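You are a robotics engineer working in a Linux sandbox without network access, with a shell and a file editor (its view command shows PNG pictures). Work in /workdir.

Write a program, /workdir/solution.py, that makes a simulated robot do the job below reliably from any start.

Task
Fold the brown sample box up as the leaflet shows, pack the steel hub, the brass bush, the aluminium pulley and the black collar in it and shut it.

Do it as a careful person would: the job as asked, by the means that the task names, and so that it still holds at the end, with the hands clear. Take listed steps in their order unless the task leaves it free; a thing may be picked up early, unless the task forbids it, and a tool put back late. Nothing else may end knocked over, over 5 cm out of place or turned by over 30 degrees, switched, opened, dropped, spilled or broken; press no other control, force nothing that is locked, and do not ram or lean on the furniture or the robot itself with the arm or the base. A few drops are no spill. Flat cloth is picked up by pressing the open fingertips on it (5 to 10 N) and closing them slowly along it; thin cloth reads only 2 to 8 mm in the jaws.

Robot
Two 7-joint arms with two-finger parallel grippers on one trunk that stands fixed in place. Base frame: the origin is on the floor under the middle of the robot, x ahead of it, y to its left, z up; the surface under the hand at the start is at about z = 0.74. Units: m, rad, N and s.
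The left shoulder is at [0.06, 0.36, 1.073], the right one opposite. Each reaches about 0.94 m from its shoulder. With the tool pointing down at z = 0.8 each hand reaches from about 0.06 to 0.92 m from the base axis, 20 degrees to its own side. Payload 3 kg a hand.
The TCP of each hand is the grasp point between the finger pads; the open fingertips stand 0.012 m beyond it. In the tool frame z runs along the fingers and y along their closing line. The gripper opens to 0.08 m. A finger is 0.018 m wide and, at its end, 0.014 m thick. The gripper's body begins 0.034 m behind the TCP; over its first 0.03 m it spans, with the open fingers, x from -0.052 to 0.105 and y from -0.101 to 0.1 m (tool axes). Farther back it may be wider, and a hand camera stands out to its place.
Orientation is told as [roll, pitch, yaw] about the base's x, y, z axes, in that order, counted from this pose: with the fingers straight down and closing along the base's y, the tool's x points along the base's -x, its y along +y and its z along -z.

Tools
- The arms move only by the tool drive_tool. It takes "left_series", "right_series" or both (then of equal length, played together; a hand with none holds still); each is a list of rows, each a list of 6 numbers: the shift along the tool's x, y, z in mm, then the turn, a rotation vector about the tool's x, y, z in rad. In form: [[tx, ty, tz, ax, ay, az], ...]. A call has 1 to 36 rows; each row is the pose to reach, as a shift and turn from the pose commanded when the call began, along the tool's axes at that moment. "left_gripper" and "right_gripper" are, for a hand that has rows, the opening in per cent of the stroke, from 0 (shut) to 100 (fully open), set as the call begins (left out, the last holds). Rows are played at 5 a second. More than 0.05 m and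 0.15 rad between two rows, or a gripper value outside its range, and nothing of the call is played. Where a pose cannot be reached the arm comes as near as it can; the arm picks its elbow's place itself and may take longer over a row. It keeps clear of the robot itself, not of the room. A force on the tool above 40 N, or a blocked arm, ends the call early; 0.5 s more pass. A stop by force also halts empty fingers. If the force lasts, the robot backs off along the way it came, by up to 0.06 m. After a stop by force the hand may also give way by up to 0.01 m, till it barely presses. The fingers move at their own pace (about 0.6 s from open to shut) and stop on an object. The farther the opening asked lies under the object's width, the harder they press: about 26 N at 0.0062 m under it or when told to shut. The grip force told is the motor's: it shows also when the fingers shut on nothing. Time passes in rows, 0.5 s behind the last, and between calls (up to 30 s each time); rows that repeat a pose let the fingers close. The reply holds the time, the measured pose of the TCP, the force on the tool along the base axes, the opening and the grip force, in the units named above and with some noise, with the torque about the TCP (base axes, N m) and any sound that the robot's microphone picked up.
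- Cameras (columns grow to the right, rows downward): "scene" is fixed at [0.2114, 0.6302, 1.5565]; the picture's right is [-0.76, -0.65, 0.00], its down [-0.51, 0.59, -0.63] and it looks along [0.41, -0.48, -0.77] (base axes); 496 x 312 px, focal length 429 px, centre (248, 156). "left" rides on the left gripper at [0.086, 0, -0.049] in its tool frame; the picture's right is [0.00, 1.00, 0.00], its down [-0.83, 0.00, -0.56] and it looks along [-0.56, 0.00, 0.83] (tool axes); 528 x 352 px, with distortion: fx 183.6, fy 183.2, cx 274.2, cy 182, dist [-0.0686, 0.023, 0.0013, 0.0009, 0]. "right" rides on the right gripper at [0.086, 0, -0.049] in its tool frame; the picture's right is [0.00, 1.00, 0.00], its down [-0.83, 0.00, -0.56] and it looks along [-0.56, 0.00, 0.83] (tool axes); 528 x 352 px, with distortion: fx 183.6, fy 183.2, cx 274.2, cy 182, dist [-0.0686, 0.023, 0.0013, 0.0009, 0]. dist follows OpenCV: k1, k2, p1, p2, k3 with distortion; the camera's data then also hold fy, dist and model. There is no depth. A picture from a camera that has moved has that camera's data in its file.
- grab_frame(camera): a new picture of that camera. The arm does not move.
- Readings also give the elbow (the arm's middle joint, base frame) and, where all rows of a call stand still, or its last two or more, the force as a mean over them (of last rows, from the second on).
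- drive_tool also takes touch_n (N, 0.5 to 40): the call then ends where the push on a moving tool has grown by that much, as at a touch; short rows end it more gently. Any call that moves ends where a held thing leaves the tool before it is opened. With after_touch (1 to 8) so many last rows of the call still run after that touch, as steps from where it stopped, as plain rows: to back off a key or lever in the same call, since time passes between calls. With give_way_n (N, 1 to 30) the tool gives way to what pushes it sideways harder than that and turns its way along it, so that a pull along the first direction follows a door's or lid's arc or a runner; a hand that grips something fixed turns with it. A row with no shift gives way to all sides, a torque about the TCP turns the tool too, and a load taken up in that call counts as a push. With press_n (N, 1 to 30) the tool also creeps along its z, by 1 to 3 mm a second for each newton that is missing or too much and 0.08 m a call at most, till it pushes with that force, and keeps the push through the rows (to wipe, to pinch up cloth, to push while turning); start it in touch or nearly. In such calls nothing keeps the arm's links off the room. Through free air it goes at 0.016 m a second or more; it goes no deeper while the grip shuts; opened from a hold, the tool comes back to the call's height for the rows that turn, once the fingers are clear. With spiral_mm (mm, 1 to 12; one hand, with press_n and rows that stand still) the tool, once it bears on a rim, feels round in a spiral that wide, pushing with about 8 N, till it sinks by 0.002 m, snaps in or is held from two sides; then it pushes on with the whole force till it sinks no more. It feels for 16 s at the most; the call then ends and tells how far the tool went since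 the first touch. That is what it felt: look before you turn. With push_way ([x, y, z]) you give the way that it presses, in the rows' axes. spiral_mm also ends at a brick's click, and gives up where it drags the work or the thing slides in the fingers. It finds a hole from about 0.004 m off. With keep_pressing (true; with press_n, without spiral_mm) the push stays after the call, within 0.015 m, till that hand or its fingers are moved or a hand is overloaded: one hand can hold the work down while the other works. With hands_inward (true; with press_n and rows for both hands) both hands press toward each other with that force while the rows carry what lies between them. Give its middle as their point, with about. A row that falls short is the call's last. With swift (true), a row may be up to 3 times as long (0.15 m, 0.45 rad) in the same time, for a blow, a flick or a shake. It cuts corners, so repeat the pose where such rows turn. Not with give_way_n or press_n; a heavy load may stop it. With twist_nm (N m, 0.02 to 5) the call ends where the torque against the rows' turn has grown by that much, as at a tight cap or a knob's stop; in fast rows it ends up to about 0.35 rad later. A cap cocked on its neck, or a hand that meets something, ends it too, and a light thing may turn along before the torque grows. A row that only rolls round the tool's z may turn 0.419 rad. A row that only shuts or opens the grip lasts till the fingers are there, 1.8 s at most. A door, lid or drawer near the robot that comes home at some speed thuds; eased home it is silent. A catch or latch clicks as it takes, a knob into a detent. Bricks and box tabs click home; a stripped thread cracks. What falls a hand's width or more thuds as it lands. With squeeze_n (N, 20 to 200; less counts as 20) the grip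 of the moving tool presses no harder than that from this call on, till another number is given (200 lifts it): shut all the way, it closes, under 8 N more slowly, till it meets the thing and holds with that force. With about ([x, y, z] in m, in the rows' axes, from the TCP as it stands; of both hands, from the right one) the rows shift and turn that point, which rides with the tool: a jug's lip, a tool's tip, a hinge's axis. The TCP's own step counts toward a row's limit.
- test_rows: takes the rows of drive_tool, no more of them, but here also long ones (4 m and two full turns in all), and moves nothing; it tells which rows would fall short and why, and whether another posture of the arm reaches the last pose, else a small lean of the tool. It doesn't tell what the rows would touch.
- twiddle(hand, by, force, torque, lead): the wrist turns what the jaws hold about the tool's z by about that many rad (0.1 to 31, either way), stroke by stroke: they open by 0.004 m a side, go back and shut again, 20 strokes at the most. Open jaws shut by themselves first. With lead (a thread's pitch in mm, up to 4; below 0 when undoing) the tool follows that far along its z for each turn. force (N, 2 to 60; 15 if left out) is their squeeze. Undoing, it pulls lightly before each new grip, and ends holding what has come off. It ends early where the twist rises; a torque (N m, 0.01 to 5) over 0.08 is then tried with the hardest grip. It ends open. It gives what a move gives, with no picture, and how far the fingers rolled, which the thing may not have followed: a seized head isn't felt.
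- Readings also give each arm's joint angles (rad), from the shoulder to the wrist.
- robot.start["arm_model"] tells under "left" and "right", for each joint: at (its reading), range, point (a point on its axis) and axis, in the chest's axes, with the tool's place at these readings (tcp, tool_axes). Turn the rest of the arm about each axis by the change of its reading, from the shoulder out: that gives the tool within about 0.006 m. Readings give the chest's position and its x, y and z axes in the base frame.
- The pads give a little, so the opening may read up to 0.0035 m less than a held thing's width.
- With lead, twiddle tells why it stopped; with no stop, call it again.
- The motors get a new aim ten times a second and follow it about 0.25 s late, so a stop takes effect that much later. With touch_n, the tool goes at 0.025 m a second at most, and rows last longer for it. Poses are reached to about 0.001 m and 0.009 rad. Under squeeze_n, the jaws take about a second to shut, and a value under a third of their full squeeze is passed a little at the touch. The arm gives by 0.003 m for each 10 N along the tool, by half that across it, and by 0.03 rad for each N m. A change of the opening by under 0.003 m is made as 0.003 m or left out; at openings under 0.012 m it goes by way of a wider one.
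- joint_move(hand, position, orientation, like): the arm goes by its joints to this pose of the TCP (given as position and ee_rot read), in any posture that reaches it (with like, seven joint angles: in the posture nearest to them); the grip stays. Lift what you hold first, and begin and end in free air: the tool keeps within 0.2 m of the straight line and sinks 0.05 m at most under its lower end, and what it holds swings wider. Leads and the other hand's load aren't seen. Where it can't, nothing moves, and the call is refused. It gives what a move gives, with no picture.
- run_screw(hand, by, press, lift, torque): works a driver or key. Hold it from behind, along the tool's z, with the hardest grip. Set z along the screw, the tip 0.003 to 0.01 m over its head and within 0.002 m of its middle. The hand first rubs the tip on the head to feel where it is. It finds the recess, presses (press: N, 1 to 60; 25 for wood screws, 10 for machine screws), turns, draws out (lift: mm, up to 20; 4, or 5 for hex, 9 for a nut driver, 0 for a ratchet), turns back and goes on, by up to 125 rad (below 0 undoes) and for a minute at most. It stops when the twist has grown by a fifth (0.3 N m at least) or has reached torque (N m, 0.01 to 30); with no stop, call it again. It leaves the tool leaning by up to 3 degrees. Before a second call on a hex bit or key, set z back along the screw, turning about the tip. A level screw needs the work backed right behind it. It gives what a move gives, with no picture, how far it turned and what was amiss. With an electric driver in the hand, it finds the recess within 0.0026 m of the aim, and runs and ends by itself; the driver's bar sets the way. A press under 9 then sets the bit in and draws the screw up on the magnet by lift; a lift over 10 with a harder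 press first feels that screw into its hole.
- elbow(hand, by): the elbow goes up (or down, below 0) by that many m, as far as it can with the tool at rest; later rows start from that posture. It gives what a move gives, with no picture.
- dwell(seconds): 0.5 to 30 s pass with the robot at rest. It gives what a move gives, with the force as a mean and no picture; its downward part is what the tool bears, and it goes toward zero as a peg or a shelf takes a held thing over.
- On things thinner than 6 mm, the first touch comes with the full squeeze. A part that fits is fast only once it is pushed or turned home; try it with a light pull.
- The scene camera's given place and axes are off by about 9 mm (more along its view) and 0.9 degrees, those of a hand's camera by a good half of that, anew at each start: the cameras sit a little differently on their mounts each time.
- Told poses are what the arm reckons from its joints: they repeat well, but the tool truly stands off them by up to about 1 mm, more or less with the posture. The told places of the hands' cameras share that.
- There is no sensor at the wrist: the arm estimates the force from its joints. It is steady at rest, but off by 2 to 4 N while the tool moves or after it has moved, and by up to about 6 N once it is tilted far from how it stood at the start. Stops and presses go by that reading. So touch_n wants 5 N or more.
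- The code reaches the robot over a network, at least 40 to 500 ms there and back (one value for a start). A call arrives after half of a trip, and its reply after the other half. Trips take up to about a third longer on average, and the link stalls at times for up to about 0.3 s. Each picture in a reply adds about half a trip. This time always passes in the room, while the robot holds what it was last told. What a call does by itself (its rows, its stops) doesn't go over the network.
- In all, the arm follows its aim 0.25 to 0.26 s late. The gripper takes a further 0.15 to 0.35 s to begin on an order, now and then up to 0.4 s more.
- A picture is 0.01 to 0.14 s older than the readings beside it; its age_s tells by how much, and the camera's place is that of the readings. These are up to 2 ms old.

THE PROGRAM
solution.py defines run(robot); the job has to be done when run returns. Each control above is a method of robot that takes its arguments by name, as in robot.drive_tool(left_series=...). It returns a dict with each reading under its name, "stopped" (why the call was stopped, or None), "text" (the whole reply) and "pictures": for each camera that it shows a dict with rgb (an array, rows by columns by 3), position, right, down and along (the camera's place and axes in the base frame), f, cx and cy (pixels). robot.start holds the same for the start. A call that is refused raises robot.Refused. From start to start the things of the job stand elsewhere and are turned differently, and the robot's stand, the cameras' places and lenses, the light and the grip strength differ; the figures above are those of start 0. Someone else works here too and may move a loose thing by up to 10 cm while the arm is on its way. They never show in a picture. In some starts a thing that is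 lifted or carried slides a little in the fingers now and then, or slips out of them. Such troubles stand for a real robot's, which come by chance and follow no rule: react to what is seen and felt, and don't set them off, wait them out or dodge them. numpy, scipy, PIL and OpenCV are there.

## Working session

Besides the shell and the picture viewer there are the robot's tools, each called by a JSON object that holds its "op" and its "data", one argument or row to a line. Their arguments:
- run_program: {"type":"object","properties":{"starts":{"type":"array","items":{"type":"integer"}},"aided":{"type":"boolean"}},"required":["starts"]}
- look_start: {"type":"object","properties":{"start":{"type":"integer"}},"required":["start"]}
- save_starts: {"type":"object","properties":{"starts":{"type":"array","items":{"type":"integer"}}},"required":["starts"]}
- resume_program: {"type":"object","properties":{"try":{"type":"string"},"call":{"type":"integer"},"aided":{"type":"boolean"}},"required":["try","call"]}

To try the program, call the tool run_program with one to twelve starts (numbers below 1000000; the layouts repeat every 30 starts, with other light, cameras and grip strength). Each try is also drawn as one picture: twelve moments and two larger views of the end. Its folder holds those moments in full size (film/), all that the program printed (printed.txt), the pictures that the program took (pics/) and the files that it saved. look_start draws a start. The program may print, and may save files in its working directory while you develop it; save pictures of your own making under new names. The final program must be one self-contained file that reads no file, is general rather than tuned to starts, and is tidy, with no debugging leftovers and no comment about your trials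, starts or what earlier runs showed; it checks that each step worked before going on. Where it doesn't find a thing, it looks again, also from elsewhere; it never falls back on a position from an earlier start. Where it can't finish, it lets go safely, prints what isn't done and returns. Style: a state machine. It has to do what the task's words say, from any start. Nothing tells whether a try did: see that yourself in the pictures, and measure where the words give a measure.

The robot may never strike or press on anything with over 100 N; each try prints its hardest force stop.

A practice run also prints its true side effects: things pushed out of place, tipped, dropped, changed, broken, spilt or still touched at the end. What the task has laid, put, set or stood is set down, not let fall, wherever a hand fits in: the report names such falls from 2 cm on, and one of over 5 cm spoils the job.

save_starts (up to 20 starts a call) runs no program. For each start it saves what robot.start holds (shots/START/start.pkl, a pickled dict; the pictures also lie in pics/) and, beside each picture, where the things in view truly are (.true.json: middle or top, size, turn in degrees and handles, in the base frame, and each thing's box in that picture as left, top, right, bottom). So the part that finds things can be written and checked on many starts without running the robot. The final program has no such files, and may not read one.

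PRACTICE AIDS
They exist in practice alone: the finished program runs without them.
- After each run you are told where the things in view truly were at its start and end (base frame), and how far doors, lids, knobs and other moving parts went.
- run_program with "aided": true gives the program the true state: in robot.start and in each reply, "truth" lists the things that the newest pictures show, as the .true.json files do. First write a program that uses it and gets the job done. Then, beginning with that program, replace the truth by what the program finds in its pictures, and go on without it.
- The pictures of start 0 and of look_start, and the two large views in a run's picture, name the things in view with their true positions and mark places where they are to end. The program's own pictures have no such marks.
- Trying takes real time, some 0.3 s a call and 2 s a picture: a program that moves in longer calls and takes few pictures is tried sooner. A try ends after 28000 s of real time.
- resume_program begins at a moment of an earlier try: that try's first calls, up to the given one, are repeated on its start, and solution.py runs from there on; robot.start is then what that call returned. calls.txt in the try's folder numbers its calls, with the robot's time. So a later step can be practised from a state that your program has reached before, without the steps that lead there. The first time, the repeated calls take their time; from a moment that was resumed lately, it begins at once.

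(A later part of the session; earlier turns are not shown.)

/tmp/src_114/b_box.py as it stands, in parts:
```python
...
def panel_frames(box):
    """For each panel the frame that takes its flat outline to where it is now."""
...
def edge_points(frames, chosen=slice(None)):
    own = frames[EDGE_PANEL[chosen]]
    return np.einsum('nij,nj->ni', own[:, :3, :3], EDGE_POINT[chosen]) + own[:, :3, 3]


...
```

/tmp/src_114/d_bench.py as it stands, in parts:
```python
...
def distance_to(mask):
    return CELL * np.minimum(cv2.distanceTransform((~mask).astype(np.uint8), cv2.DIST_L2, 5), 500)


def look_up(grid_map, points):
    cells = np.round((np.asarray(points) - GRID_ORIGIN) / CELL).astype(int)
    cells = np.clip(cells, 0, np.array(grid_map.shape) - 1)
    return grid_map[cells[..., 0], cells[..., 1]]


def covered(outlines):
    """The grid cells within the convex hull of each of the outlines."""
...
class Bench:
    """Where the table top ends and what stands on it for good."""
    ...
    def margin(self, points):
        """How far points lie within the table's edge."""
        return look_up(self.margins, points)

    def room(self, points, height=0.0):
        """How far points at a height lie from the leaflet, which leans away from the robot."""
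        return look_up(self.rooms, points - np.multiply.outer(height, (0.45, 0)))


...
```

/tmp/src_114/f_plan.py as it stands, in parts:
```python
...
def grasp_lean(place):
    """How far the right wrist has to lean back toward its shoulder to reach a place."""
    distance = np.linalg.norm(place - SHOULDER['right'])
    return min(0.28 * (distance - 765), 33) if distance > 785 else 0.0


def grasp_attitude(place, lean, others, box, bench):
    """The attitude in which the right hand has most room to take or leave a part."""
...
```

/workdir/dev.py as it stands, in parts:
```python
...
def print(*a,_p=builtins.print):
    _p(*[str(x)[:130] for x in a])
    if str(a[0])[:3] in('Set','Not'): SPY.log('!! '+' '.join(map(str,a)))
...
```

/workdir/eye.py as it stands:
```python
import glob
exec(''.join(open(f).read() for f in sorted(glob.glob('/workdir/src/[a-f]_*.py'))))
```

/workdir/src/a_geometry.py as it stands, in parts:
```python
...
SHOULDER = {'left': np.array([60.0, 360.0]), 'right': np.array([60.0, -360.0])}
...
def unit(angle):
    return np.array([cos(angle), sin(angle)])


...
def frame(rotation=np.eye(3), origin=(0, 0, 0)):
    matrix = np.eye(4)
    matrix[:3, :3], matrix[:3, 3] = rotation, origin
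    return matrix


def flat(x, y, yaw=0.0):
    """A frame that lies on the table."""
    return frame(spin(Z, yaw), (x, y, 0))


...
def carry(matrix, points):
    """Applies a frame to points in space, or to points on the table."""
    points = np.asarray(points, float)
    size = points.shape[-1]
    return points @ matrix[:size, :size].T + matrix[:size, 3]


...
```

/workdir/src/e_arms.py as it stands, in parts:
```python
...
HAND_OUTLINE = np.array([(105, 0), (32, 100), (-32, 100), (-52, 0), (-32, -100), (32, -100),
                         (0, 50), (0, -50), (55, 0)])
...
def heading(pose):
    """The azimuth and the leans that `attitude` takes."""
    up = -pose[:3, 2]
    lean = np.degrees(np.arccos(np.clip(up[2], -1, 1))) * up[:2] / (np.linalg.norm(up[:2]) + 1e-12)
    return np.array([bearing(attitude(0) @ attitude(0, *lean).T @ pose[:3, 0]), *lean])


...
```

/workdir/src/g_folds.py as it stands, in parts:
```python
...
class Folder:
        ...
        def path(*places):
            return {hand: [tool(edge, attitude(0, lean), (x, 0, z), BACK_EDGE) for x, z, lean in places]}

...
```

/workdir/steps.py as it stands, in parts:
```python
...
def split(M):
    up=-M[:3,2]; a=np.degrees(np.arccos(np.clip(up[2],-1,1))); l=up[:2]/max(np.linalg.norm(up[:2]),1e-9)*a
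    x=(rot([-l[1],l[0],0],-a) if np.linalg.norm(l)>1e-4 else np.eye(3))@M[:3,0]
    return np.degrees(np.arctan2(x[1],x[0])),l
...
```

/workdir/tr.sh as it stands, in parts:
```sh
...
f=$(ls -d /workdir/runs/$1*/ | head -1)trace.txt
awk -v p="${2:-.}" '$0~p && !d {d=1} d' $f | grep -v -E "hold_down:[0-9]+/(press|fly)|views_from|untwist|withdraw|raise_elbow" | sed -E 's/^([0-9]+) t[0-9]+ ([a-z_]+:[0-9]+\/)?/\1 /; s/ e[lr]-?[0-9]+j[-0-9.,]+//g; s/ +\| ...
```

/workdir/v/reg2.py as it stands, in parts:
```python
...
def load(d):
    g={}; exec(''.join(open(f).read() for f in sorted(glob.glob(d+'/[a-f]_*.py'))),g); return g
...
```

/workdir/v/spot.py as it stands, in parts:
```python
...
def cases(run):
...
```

View /tmp/far.png

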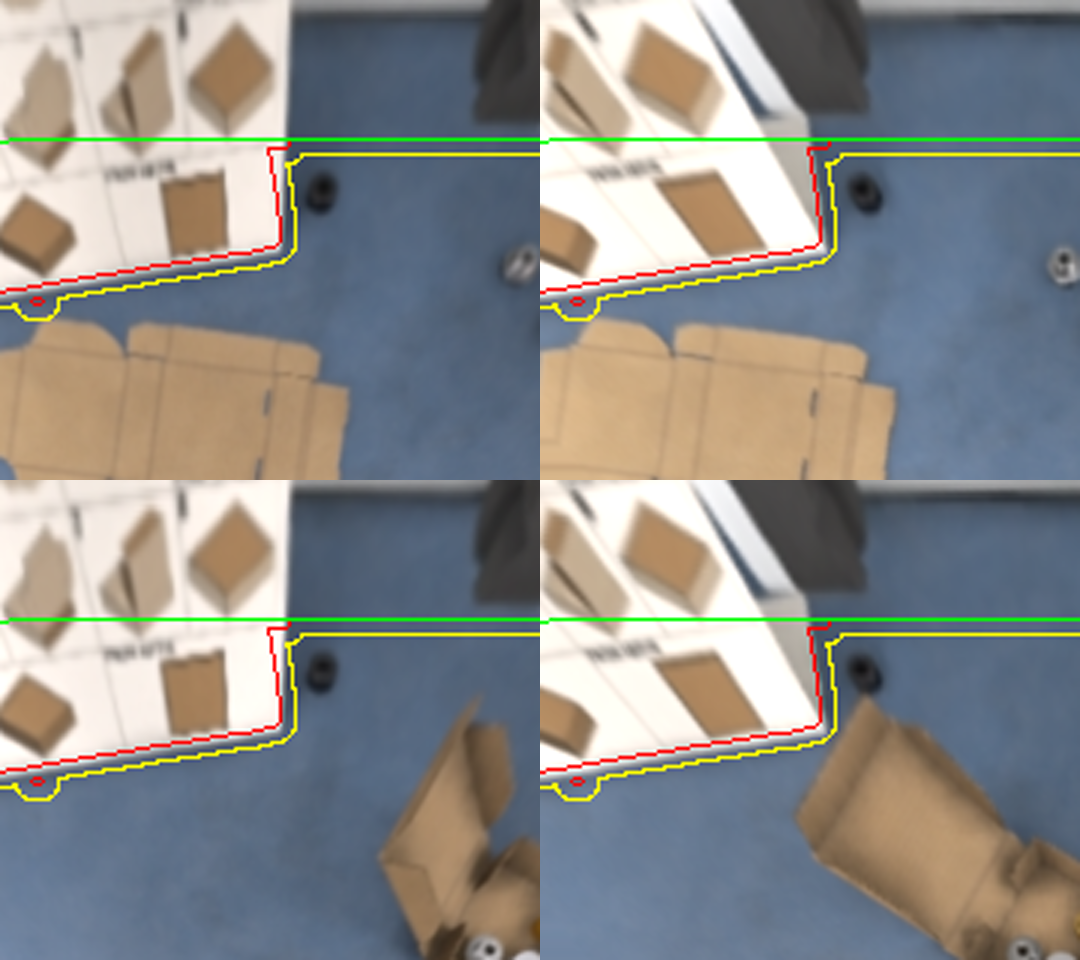

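```bash
cd /workdir && python3 - <<'EOF'
import glob,re,numpy as np
# jumps of parts that no hand was holding
for d in sorted(glob.glob('runs/11[05]_start*')):
    L=open(d+'/trace.txt').read().splitlines(); out=[]
    for i,l in enumerate(L):
        m=re.match(r'   (steel hub|brass bush|aluminium pulley|black collar) -> \[(.*)\]',l)
        if m:
            p=np.array(m[2].split(),float)
            nxt=next((x for x in L[i+1:] if x[0].isdigit() or x[0]=='#'),'')
            if p[2]<12 and 'put' not in nxt and p[2]<10.6: out.append(f"{m[1][:5]}{p.astype(int).tolist()} {nxt[:34]}")
    print(d[5:],out[:4])
EOF
python3 - <<'EOF'
import pickle
b=pickle.load(open('/workdir/v/all_benches.pkl','rb')); print(type(b), list(b)[:3] if isinstance(b,dict) else len(b)); x=b[list(b)[0]] if isinstance(b,dict) else b[0]; print(type(x), [type(y) for y in x] if isinstance(x,(tuple,list)) else list(x))
EOF
sed -n 1,30p v/plan2.py
```

```text
110_start33 []
110_start39 ['steel[696, -152, 10] 53 t93 park:1543/rise:738 R(375.2,']
110_start44 []
110_start47 []
110_start50 ['alumi[735, -195, 10] 55 t89 park:1544/fly:693 R(323.4,-', 'brass[679, -192, 10] 566 t1381 run:1343/withdraw:1363 R']
110_start51 ['steel[434, -23, 10] 82 t157 park:1544/fly:693 R(156.0,', 'steel[471, -57, 10] 100 t187 park:1544/fly:693 R(189.3']
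110_start55 []
110_start56 []
110_start57 ['black[440, -104, 8] 53 t85 park:1543/rise:738 R(45.4,-', 'black[526, -125, 8] 65 t102 take:1475/grasp:1493 R(50.']
110_start58 ['steel[546, -147, 10] 63 t118 take:1475/grasp:1493 R(29.']
110_start59 []
115_start33 ['alumi[565, -186, 10] 517 t1379 pack_part:1593/rise:742 ', 'alumi[570, -185, 10] 544 t1437 pack_part:1593/rise:742 ']
115_start39 []
115_start42 []
115_start43 []
115_start45 []
115_start46 ['black[885, 128, 8] 77 t136 take:1482/grasp:1500 R(266']
115_start48 []
115_start49 ['alumi[564, -139, 10] 35 t51 take:1482/grasp:1500 R(-37.', 'alumi[564, -139, 10] 37 t56 take:1482/grasp:1510 R(-37.']
115_start52 []
115_start53 ['brass[549, -125, 10] 34 t53 take:1482/grasp:1500 R(-271']
115_start57 ['brass[578, -241, 10] 565 t1402 take:1482/grasp:1500 R(2']
115_start87 ['brass[683, -237, 10] 595 t1512 take:1482/grasp:1500 R(2', 'black[556, -235, 10] 614 t1546 pack_part:1593/rise:742 ']
<class 'dict'> [0, 1, 2]
<class 'tuple'> [<class 'dict'>, <class 'dict'>, <class 'list'>]
from mock import *
from lay import things,loadpic
import lib,pickle,os
if not os.path.exists('/workdir/v/all_benches.pkl'):
    best=pickle.load(open('/workdir/v/benches.pkl','rb')); out={}
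    for s in range(30):
        th=things(s); F=lib.truebox(dict(truth=list(th.values()))); box=new_box(F[0,3]*1000,F[1,3]*1000,bearing(F[:2,0]))
        V=[View(Camera(),loadpic(f'/workdir/shots/{s}/pics/000_{h}')) for h in HANDS]
        p=loadpic(f'/workdir/shots/{s}/pics/000_scene'); p['fy']=p['f']; p['dist']=np.zeros(5); c=Camera(); c.balance=np.ones(3,np.float32); sv=View(c,p)
        b=Bench(V,box)
        uv=sv.project(np.dstack([GRID,0*GRID[...,0]])); t=cv2.GaussianBlur(sample(sv.tint,uv),(0,0),1.5); ok=sv.holds(uv); ref=np.median(t[ok&(b.margins>20)&(t<0.1)])
        blue=ok&(t<ref+0.05); cnt=blue[:,(GRID[0,:,1]>-250)&(GRID[0,:,1]<500)].sum(1); x0=GRID[np.flatnonzero(cnt>40)[0],0,0]
        y0=GRID[b.margins>0][:,1].min()
        top=(GRID[...,0]>=x0)&(GRID[...,0]<x0+700)&(GRID[...,1]>=y0); b.margins=distance_to(~top)-distance_to(top)
        ns=blue|(Bench(V,box).rooms>0)&(b.margins>0); card=distance_to(covered([edge_points(panel_frames(box))[:, :2]])) < 12
        st=cv2.morphologyEx((~ns&~card&(GRID[...,0]>x0+330)&(GRID[...,1]>y0+120)).astype(np.uint8),cv2.MORPH_OPEN,disc(14))>0; b.rooms=distance_to(st)-distance_to(~st)
        out[s]=(best.get(s,vars(b)),box,[np.array(th[n]['centre'][:2])*1000 for n in PARTS])
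    pickle.dump(out,open('/workdir/v/all_benches.pkl','wb'))
ALL=pickle.load(open('/workdir/v/all_benches.pkl','rb'))
G={EDGE_STAGE:'Ls F lock',TRAY_STAGE:'Rs cl cr Ef Eb',WING_STAGE:'Lw Rw',LID_STAGE:'Fl B shut'}
for s,(bv,box,parts) in ALL.items():
    if sys.argv[1:] and str(s) not in sys.argv[1:]: continue
    b=Bench.__new__(Bench); vars(b).update(bv); P={**plan(b,EDGE_STAGE,TRAY_STAGE),**plan(b,WING_STAGE),**plan(b,LID_STAGE)}; o=f'{s}'; prev=None; bx=dict(box); fr=[]
    for i,(st,pose) in enumerate(P.items()):
        o+=' | '+('=' if prev is not None and (prev==pose).all() else ','.join(f'{v:.0f}' for v in pose))+f" s{st.slack(b,pose[None])[0]:.0f}"
        n=0
        try:
            while apart(box_frame(bx),flat(*pose))[0]>1 and n<8:
                h,pt,az,f=choose_drag(bx,route(bx,pose,b),b); bx.update(x=f[-1][0,3],y=f[-1][1,3],yaw=bearing(f[-1][:,0])); n+=1
            if n>1: o+=f' d{n}'
```

```bash
cd /workdir && cat > v/mc.py <<'EOF'
import sys,pickle; sys.path.insert(0,'/workdir')
from eye import *
ALL=pickle.load(open('v/all_benches.pkl','rb')); rng=np.random.default_rng(0)
tot=far=near=0; cases=[]
for s,(bv,box,parts) in ALL.items():
    b=Bench.__new__(Bench); vars(b).update(bv); o=[]
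    blank=distance_to(covered([edge_points(panel_frames(box))[:, :2]]))
    for p in parts:
        n=f=k=0
        for _ in range(25):
            q=p+rng.uniform(40,100)*unit(rng.uniform(0,360))
            if b.margin(q)<25 or b.room(q)<35 or look_up(blank,q)<20: continue
            n+=1; d=np.linalg.norm(q-SHOULDER['right']); R=grasp_attitude(q,grasp_lean(q),[],box,b)
            az=heading(frame(R))[0]; room=b.room(carry(flat(*q,az),HAND_OUTLINE),40).min()
            f+=d>900; k+=(room<0 and d<=900)
            if d>900 or room<0: cases.append((s,q))
        tot+=1; far+=f/max(n,1); near+=k/max(n,1); o.append(f"{np.linalg.norm(p-SHOULDER['right']):.0f}:{f}/{k}/{n}")
    print(s,*o)
print(far/tot,near/tot); pickle.dump(cases,open('/tmp/cases.pkl','wb'))
EOF
python3 v/mc.py
```

```text
0 701:0/0/16 508:0/0/15 576:0/0/24 464:0/0/20
1 452:0/0/25 650:0/0/25 578:0/0/22 686:0/0/12
2 400:0/0/25 693:0/1/25 435:0/0/25 507:0/0/25
3 484:0/0/21 612:0/1/25 352:0/0/20 675:0/0/15
4 660:0/0/18 456:0/0/22 368:0/0/12 522:0/0/21
5 669:0/0/20 736:0/2/25 637:0/0/25 591:0/0/16
6 548:0/0/20 707:0/0/25 608:0/0/25 817:0/5/21
7 451:0/0/12 675:0/0/20 633:0/0/25 419:0/0/25
8 433:0/0/23 678:0/0/22 481:0/0/23 758:0/1/17
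9 676:0/0/25 551:0/0/25 560:0/0/15 406:0/0/22
10 571:0/0/25 749:0/1/25 608:0/0/25 838:2/3/25
11 493:0/0/15 718:0/0/25 618:0/0/22 540:0/0/25
12 527:0/0/25 612:0/0/24 765:0/0/25 610:0/0/25
13 567:0/0/24 502:0/0/25 437:0/0/25 488:0/0/12
14 835:0/2/6 532:0/0/25 532:0/0/25 743:0/3/22
15 575:0/0/25 435:0/0/24 622:0/0/16 729:0/2/17
16 812:0/3/25 647:0/0/25 867:7/0/25 659:0/0/25
17 703:0/0/25 463:0/0/20 690:0/0/24 595:0/0/22
18 557:0/0/25 556:0/0/25 493:0/0/22 693:0/0/25
19 608:0/0/23 548:0/0/25 592:0/0/25 666:0/0/25
20 723:0/0/24 631:0/0/25 704:0/0/25 613:0/0/25
21 508:0/0/19 646:0/0/25 419:0/0/25 626:0/0/25
22 435:0/0/25 660:0/0/21 495:0/0/15 603:0/0/13
23 478:0/0/25 585:0/0/25 751:0/0/25 518:0/0/25
24 551:0/0/25 766:0/6/23 501:0/0/25 417:0/0/25
25 422:0/0/20 503:0/0/17 610:0/0/25 622:0/0/25
26 418:0/0/22 691:0/0/17 477:0/0/21 492:0/0/25
27 659:0/0/25 516:0/0/25 457:0/0/22 563:0/0/18
28 602:0/0/14 421:0/0/22 387:0/0/25 473:0/0/25
29 507:0/0/23 801:0/3/24 706:0/0/25 591:0/0/22
0.0030000000000000005 0.014251103010374109
```

```bash
cd /workdir && grep -B22 -A3 "STOP stopped.*limit" runs/115_start53/trace.txt | cut -c1-190 | sed -E 's/ e[lr]-?[0-9]+j[-0-9.,]+//g' | head -64; echo; grep -B7 -A2 "STOP stopped.*limit" runs/115_start87/trace.txt | cut -c1-200; echo; grep -B7 -A2 "STOP stopped.*limit" runs/110_start56/trace.txt | cut -c1-200
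```

```text
95 t165 drag:1608/press:747 L(-0.4,-98.4,8.4)F(0,1,2)w80 |  
96 t168 drag:1608/press:749 L(-0.2,-98.7,3.2)F(-1,-0,3)w80 |  
97 t171 drag:1608/press:755 L(-0.3,-98.5,3.1)F(3,3,15)w80 |  
98 t172 drag:1608/press:755 L(-0.3,-98.5,3.1)F(3,4,17)w80 |  
99 t173 drag:1608/press:755 L(-0.3,-98.5,3.1)F(4,5,19)w80 |  
100 t180 lay:1629/drag:1609 L(-4.6,-97.3,3.1)F(5,-2,17)w80 |  
101 t188 lay:1629/drag:1609 L(-10.9,-96.2,3.0)F(6,3,17)w80 |  
102 t196 lay:1629/drag:1609 L(-20.1,-94.5,2.8)F(6,-1,15)w80 |  
103 t198 lay:1629/drag:1609 L(-21.5,-94.1,3.1)F(9,-2,15)w79 |  
104 t200 drag:1610/rise:742 L(-22.8,-92.7,47.9)F(-2,-2,-0)w80 |  
105 t202 views_from_above:1390/rise:742 L(-22.3,-92.2,148.5)F(-1,-1,0)w80 |  
106 t205 views_from_above:1391/fly:697 L(12.5,113.5,449.9)F(0,0,0)w80 R(-436.8,17.5,449.6)F(2,-1,1)w80 |  
107 t206 raise_elbow:715/<lambda>:1837 |  left hand out of reach, approached as far as the arm can: row 1
# [109] look err(-1.0,0.5,0.3) fit0.83 
110 t208 views_from_above:1391/fly:697 L(12.7,113.2,449.7)F(-1,0,2)w80 R(-436.7,17.4,449.7)F(2,-2,2)w80 |  
# [112] look err(-0.8,0.4,0.3) fit0.83 
# [112] spots 0 4 1 2
113 t212 drag:1606/fly:697 L(103.2,146.9,109.8)F(0,0,2)w80 |  
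114 t214 lay:1629/drag:1607 L(103.4,147.2,55.0)F(-1,2,1)w80 |  
115 t217 drag:1608/press:747 L(103.3,147.7,8.3)F(0,2,-0)w80 |  
116 t220 drag:1608/press:749 L(102.8,147.4,3.2)F(2,1,5)w80 |  
117 t221 drag:1608/press:755 L(102.8,147.4,3.1)F(1,5,17)w80 |  
118 t225 lay:1629/drag:1609 L(103.1,141.8,3.4)F(-1,0,1)w80 R(-404.7,-63.5,449.5)F(2,-1,1)w80 |   STOP stopped in row 17 (left hand): the force on the tool passed its limit at 41 N (the readi
119 t227 drag:1610/rise:742 L(102.6,142.6,47.7)F(0,1,1)w80 |  
120 t229 views_from_above:1390/rise:742 L(102.5,142.5,148.1)F(1,0,0)w80 |  
121 t233 views_from_above:1391/fly:697 L(15.5,119.6,449.8)F(1,0,0)w80 R(-404.2,-67.7,449.5)F(2,-1,0)w80 |  
--
351 t854 hold_down:962/fly:697 L(-1.0,161.2,29.9)F(-0,-1,-0)w80 |  
352 t856 hold_down:963/press:747 L(-0.6,160.9,7.6)F(-2,0,0)w80 |  
353 t859 hold_down:963/press:749 L(-0.8,160.9,3.1)F(-1,-1,5)w80 |  
354 t860 hold_down:963/press:755 L(-0.7,161.0,3.0)F(-5,-1,16)w80 |  
355 t861 hold_down:963/press:755 L(-0.7,161.0,3.0)F(-6,-1,18)w80 |  
356 t864 lock_front:1705/roll_front:1176 R(0.4,-196.7,57.1)F(3,0,2)w48 |  
357 t871 lock_front:1705/roll_front:1177 R(-0.5,-72.5,72.4)F(1,-3,0)w47 | Lf103 Rf104 F92 Top57 In9 B2 
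358 t874 lock_front:1705/roll_front:1178 R(-0.7,-66.1,56.1)F(-0,-8,9)w46 | Top56 In31 B-0 
359 t877 lock_front:1705/roll_front:1179 R(0.0,-61.3,45.6)F(0,-6,20)w47 | Lf100 Rf101 Top38 In68 
360 t878 lock_front:1705/roll_front:1180 R(-0.4,-59.0,38.5)F(-0,-3,4)w37 | Lf94 Rf94 F91 Top55 In65 
361 t881 lock_front:1705/roll_front:1181 R(-0.6,-58.8,23.1)F(1,-2,7)w37 | Ls86 Lf93 Rf93 Top56 In81 
362 t882 lock_front:1705/roll_front:1183 R(-0.8,-63.2,20.2)F(0,-1,4)w29 | Lf92 Rf92 Top59 In90 
363 t884 lock_front:1705/roll_front:1183 L(0.3,162.6,3.1)F(-1,-1,0)w80 R(-1.2,-67.7,20.2)F(0,2,2)w22 | Lf90 Rf90 F89 Top58 In102  STOP stopped in row 4 (right hand): the held thing left the 
364 t885 lock_front:1705/roll_front:1183 R(-0.8,-67.1,20.0)F(1,-1,2)w22 | F90 Top57 
365 t886 lock_front:1705/roll_front:1183 R(-0.8,-69.7,19.5)F(1,1,0)w17 | Top58 In109 
366 t888 lock_front:1706/press_front:1203 R(-0.6,-69.8,14.3)F(1,1,4)w16.7g2 | In111 
367 t890 lock_front:1706/press_front:1204 L(-0.7,167.3,3.1)F(-1,-1,1)w80 R(-0.6,-67.1,12.2)F(2,1,3)w23 | Top52 In110  STOP stopped in row 4 (right hand): the held thing left the tool; the co
368 t891 lock_front:1706/press_front:1204 R(-0.6,-71.0,12.2)F(2,1,1)w13.6g2 | Top54 In119 
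369 t894 press_front:1205/pressed_home:1195 R(-0.3,-70.7,9.5)F(2,-1,5)w13.6g3 |  
370 t896 press_front:1205/pressed_home:1195 R(-0.0,-70.9,9.4)F(2,-2,12)w13.6g3 |  
371 t898 press_front:1205/pressed_home:1195 R(-0.1,-70.4,9.2)F(1,-4,17)w14.3g4 | Top57 In116 
372 t900 press_front:1205/pressed_home:1195 R(0.1,-70.2,8.9)F(0,-6,22)w14.9g7 | F90 Top60 In112 
373 t901 press_front:1208/grip:736 L(-0.4,160.1,3.2)F(-0,0,0)w80 R(-0.6,-73.0,8.7)F(1,-0,-0)w9.0g21 | Top63 In117  STOP stopped in row 1 (right hand): the force on the tool passed its limit 
!! Setback while locking the inner wall: stopped in row 1 (right hand): the force on the tool passed its limit at 40 N (the readings are from after the stop); the commanded pose is now the m
374 t903 run:1349/withdraw:1368 R(-0.1,-69.3,10.0)F(1,-0,1)w48 | F87 Top48 In99 
375 t906 run:1349/withdraw:1369 R(-4.7,-78.0,78.3)F(2,1,-2)w48 | Lf85 Rf84 F52 Top34 In70 

146 t309 lift_edge:1012/feel_edge:995 L(-150.8,-0.5,0.5)F(-1,1,5)w32 |  
147 t311 feel_edge:998/slide:990 L(-150.7,-0.6,1.2)F(0,1,1)w32 |  
148 t314 feel_edge:1001/slide:990 L(-145.6,-0.7,1.2)F(-4,1,3)w32 |  
149 t315 feel_edge:1001/slide:990 L(-145.6,-0.6,1.2)F(-6,1,1)w32 |  
150 t317 feel_edge:1001/slide:990 L(-145.2,-0.4,1.2)F(-9,0,2)w32 |  
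151 t318 feel_edge:1001/slide:990 L(-144.9,-0.4,1.2)F(-12,1,6)w32 |  
152 t320 feel_edge:1001/slide:990 L(-144.8,-0.6,1.2)F(-15,1,7)w32 |  
153 t321 fold_panel:1043/lift_edge:1030 L(-146.6,-0.2,0.8)F(-1,1,0)w32 R(40.8,-17.3,5.0)F(0,0,1)w56 |   STOP stopped in row 3 (right hand): the force on the tool passed its limit at 40 N (the readings
!! Setback while folding the sides up: stopped in row 3 (right hand): the force on the tool passed its limit at 40 N (the readings are from after the stop); the commanded pose is now the measured one
154 t323 run:1349/withdraw:1368 L(-146.7,-0.4,0.9)F(-1,1,1)w48 |  

161 t330 lift_edge:1008/feel_edge:991 L(-152.5,-0.6,0.6)F(-1,-2,6)w33 |  
162 t331 feel_edge:994/slide:986 L(-152.8,0.0,1.4)F(-0,-0,1)w32 |  
163 t334 feel_edge:997/slide:986 L(-146.9,0.2,1.5)F(-0,0,1)w32 |  
164 t336 feel_edge:997/slide:986 L(-145.1,-0.3,1.5)F(-1,1,0)w32 |  
165 t338 feel_edge:997/slide:986 L(-145.1,-0.6,1.5)F(-5,1,1)w32 |  
166 t339 feel_edge:997/slide:986 L(-144.5,-0.7,1.6)F(-6,1,1)w32 |  
167 t341 feel_edge:997/slide:986 L(-144.3,-0.7,1.7)F(-9,-0,2)w32 |  
168 t342 feel_edge:997/slide:986 L(-146.1,-0.9,1.9)F(-0,0,1)w32 |   STOP stopped in row 2 (right hand): the force on the tool passed its limit at 40 N (the readings are from after the
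!! Setback while folding the sides up: stopped in row 2 (right hand): the force on the tool passed its limit at 40 N (the readings are from after the stop); the commanded pose is now the measured one
169 t344 run:1343/withdraw:1362 R(40.6,-18.7,5.2)F(-1,1,1)w64 |  
```

```bash
cd /workdir && sed -n 425,446p runs/115_start39/trace.txt | cut -c1-300; grep -h "lay_blank  " runs/115_start*/trace.txt | cut -c1-120
```

```text
441 t1116 lay:1629/drag:1609 L(5.3,207.4,2.8)F(-5,-5,13)w80 |  
442 t1117 lay:1629/drag:1609 L(5.8,208.2,2.5)F(-5,-4,14)w80 |  
443 t1120 drag:1610/rise:742 L(5.3,209.7,47.2)F(1,1,-3)w80 |  
444 t1122 views_from_above:1390/rise:742 L(5.1,209.5,147.5)F(0,0,-1)w80 |  
445 t1125 views_from_above:1391/fly:697 L(-333.8,277.0,449.7)F(0,-0,-2)w80 R(4.8,-33.3,449.6)F(-1,-1,-0)w80 |  
# [447] look err(-0.2,0.7,0.3) fit0.89 
448 t1131 views_from:1386/fly:697 L(-1.5,261.2,169.3)F(-0,0,2)w80 R(0.1,-119.4,170.2)F(-0,-1,0)w80 | B-1 
# [450] look err(-0.6,0.6,0.3) fit0.79 
451 t1136 fold_panel:1039/fly:697 L(-141.4,207.7,99.2)F(0,0,0)w80 R(42.1,207.1,101.1)F(1,-1,-0)w80 | B-0 
452 t1137 fold_panel:1039/fly:697 L(-114.2,207.6,69.8)F(-0,-0,1)w80 R(42.5,207.4,67.2)F(-1,-2,1)w80 |  the arm can: row 2 (row 2: the arm would meet the other arm; short by 0.007 m and 0.0 rad) [ 0.7  0.4 -0.1  2.2  0.1  0.5 -0.3] [ 0.6  0.6 -0.2  1.8  0.5  0.8 -2.2]
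453 t1138 fold_panel:1039/fly:697 L(-114.4,207.7,69.8)F(0,-0,1)w80 |  the arm can: row 1 (row 1: the arm would meet the other arm; short by 0.006 m and 0.0 rad) [ 0.7  0.4 -0.1  2.2  0.1  0.5 -0.3] [ 0.6  0.6 -0.2  1.8  0.5  0.8 -2.2]
454 t1139 fold_panel:1039/fly:697 L(-114.4,207.7,69.8)F(0,-0,0)w80 |  the arm can: row 1 (row 1: the arm would meet the other arm; short by 0.007 m and 0.0 rad) [ 0.7  0.4 -0.1  2.2  0.1  0.5 -0.3] [ 0.6  0.6 -0.2  1.8  0.5  0.8 -2.2]
455 t1140 fold_panel:1039/fly:697 L(-114.4,207.7,69.8)F(0,-0,0)w80 |  the arm can: row 1 (row 1: the arm would meet the other arm; short by 0.007 m and 0.0 rad) [ 0.7  0.4 -0.1  2.2  0.1  0.5 -0.3] [ 0.6  0.6 -0.2  1.8  0.5  0.8 -2.2]
!! Setback while folding the wings: the left hand could not get to its place
456 t1142 run:1349/withdraw:1368 L(-114.4,207.7,69.8)F(-0,-0,0)w80 |  
457 t1144 run:1349/withdraw:1369 L(-115.0,207.1,140.2)F(0,-0,-2)w80 |  
458 t1146 run:1349/withdraw:1368 R(42.3,207.3,66.8)F(-1,-2,1)w80 |  
459 t1148 run:1349/withdraw:1369 R(59.8,208.0,134.8)F(0,-1,1)w80 |  
460 t1150 run:1349/withdraw:1370 L(-166.0,255.1,200.0)F(-1,-1,2)w80 R(111.6,160.1,194.7)F(-1,0,-0)w80 |  
# [460] == fold_wings Ls89 Rs89 Lf90 Rf90 Lb84 Rb84 F90 Top79 In100
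461 t1154 views_from:1386/fly:697 L(-2.1,260.7,169.8)F(-1,0,0)w80 R(0.2,-119.2,169.2)F(0,-0,1)w80 | B-1 
# [463] look err(-0.5,0.6,0.3) fit0.78 Lw0+0 Rw0+1
# [25] == lay_blank  [[492, 28, -24], [492, 28, -24], [412, -108, -39], [444, -124, -24]]
# [25] == lay_blank  [[484, 36, -15], [428, -68, -27], [436, -172, -48], [436, -84, -18]]
# [25] == lay_blank  [[532, -12, -27], [532, -12, -27], [412, -108, -39], [492, -140, -27]]
# [25] == lay_blank  [[492, 28, -24], [492, 28, -24], [412, -108, -39], [444, -124, -24]]
# [25] == lay_blank  [[540, 116, -15], [484, -12, -24], [412, -108, -39], [484, -100, -21]]
# [26] == lay_blank  [[580, 44, -18], [580, 44, -18], [476, -100, -39], [548, -140, -27]]
# [25] == lay_blank  [[500, 52, -21], [500, 52, -21], [412, -108, -39], [444, -124, -24]]
# [26] == lay_blank  [[540, 92, -18], [540, 92, -18], [412, -108, -39], [540, -140, -27]]
# [25] == lay_blank  [[532, 68, -12], [532, 68, -12], [412, -108, -39], [508, -140, -27]]
# [24] == lay_blank  [[500, 44, -21], [500, 44, -21], [412, -108, -39], [444, -124, -24]]
# [25] == lay_blank  [[444, -44, -33], [444, -44, -33], [428, -124, -42], [412, -132, -24]]
# [25] == lay_blank  [[444, -44, -33], [444, -44, -33], [428, -124, -42], [412, -132, -24]]
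```

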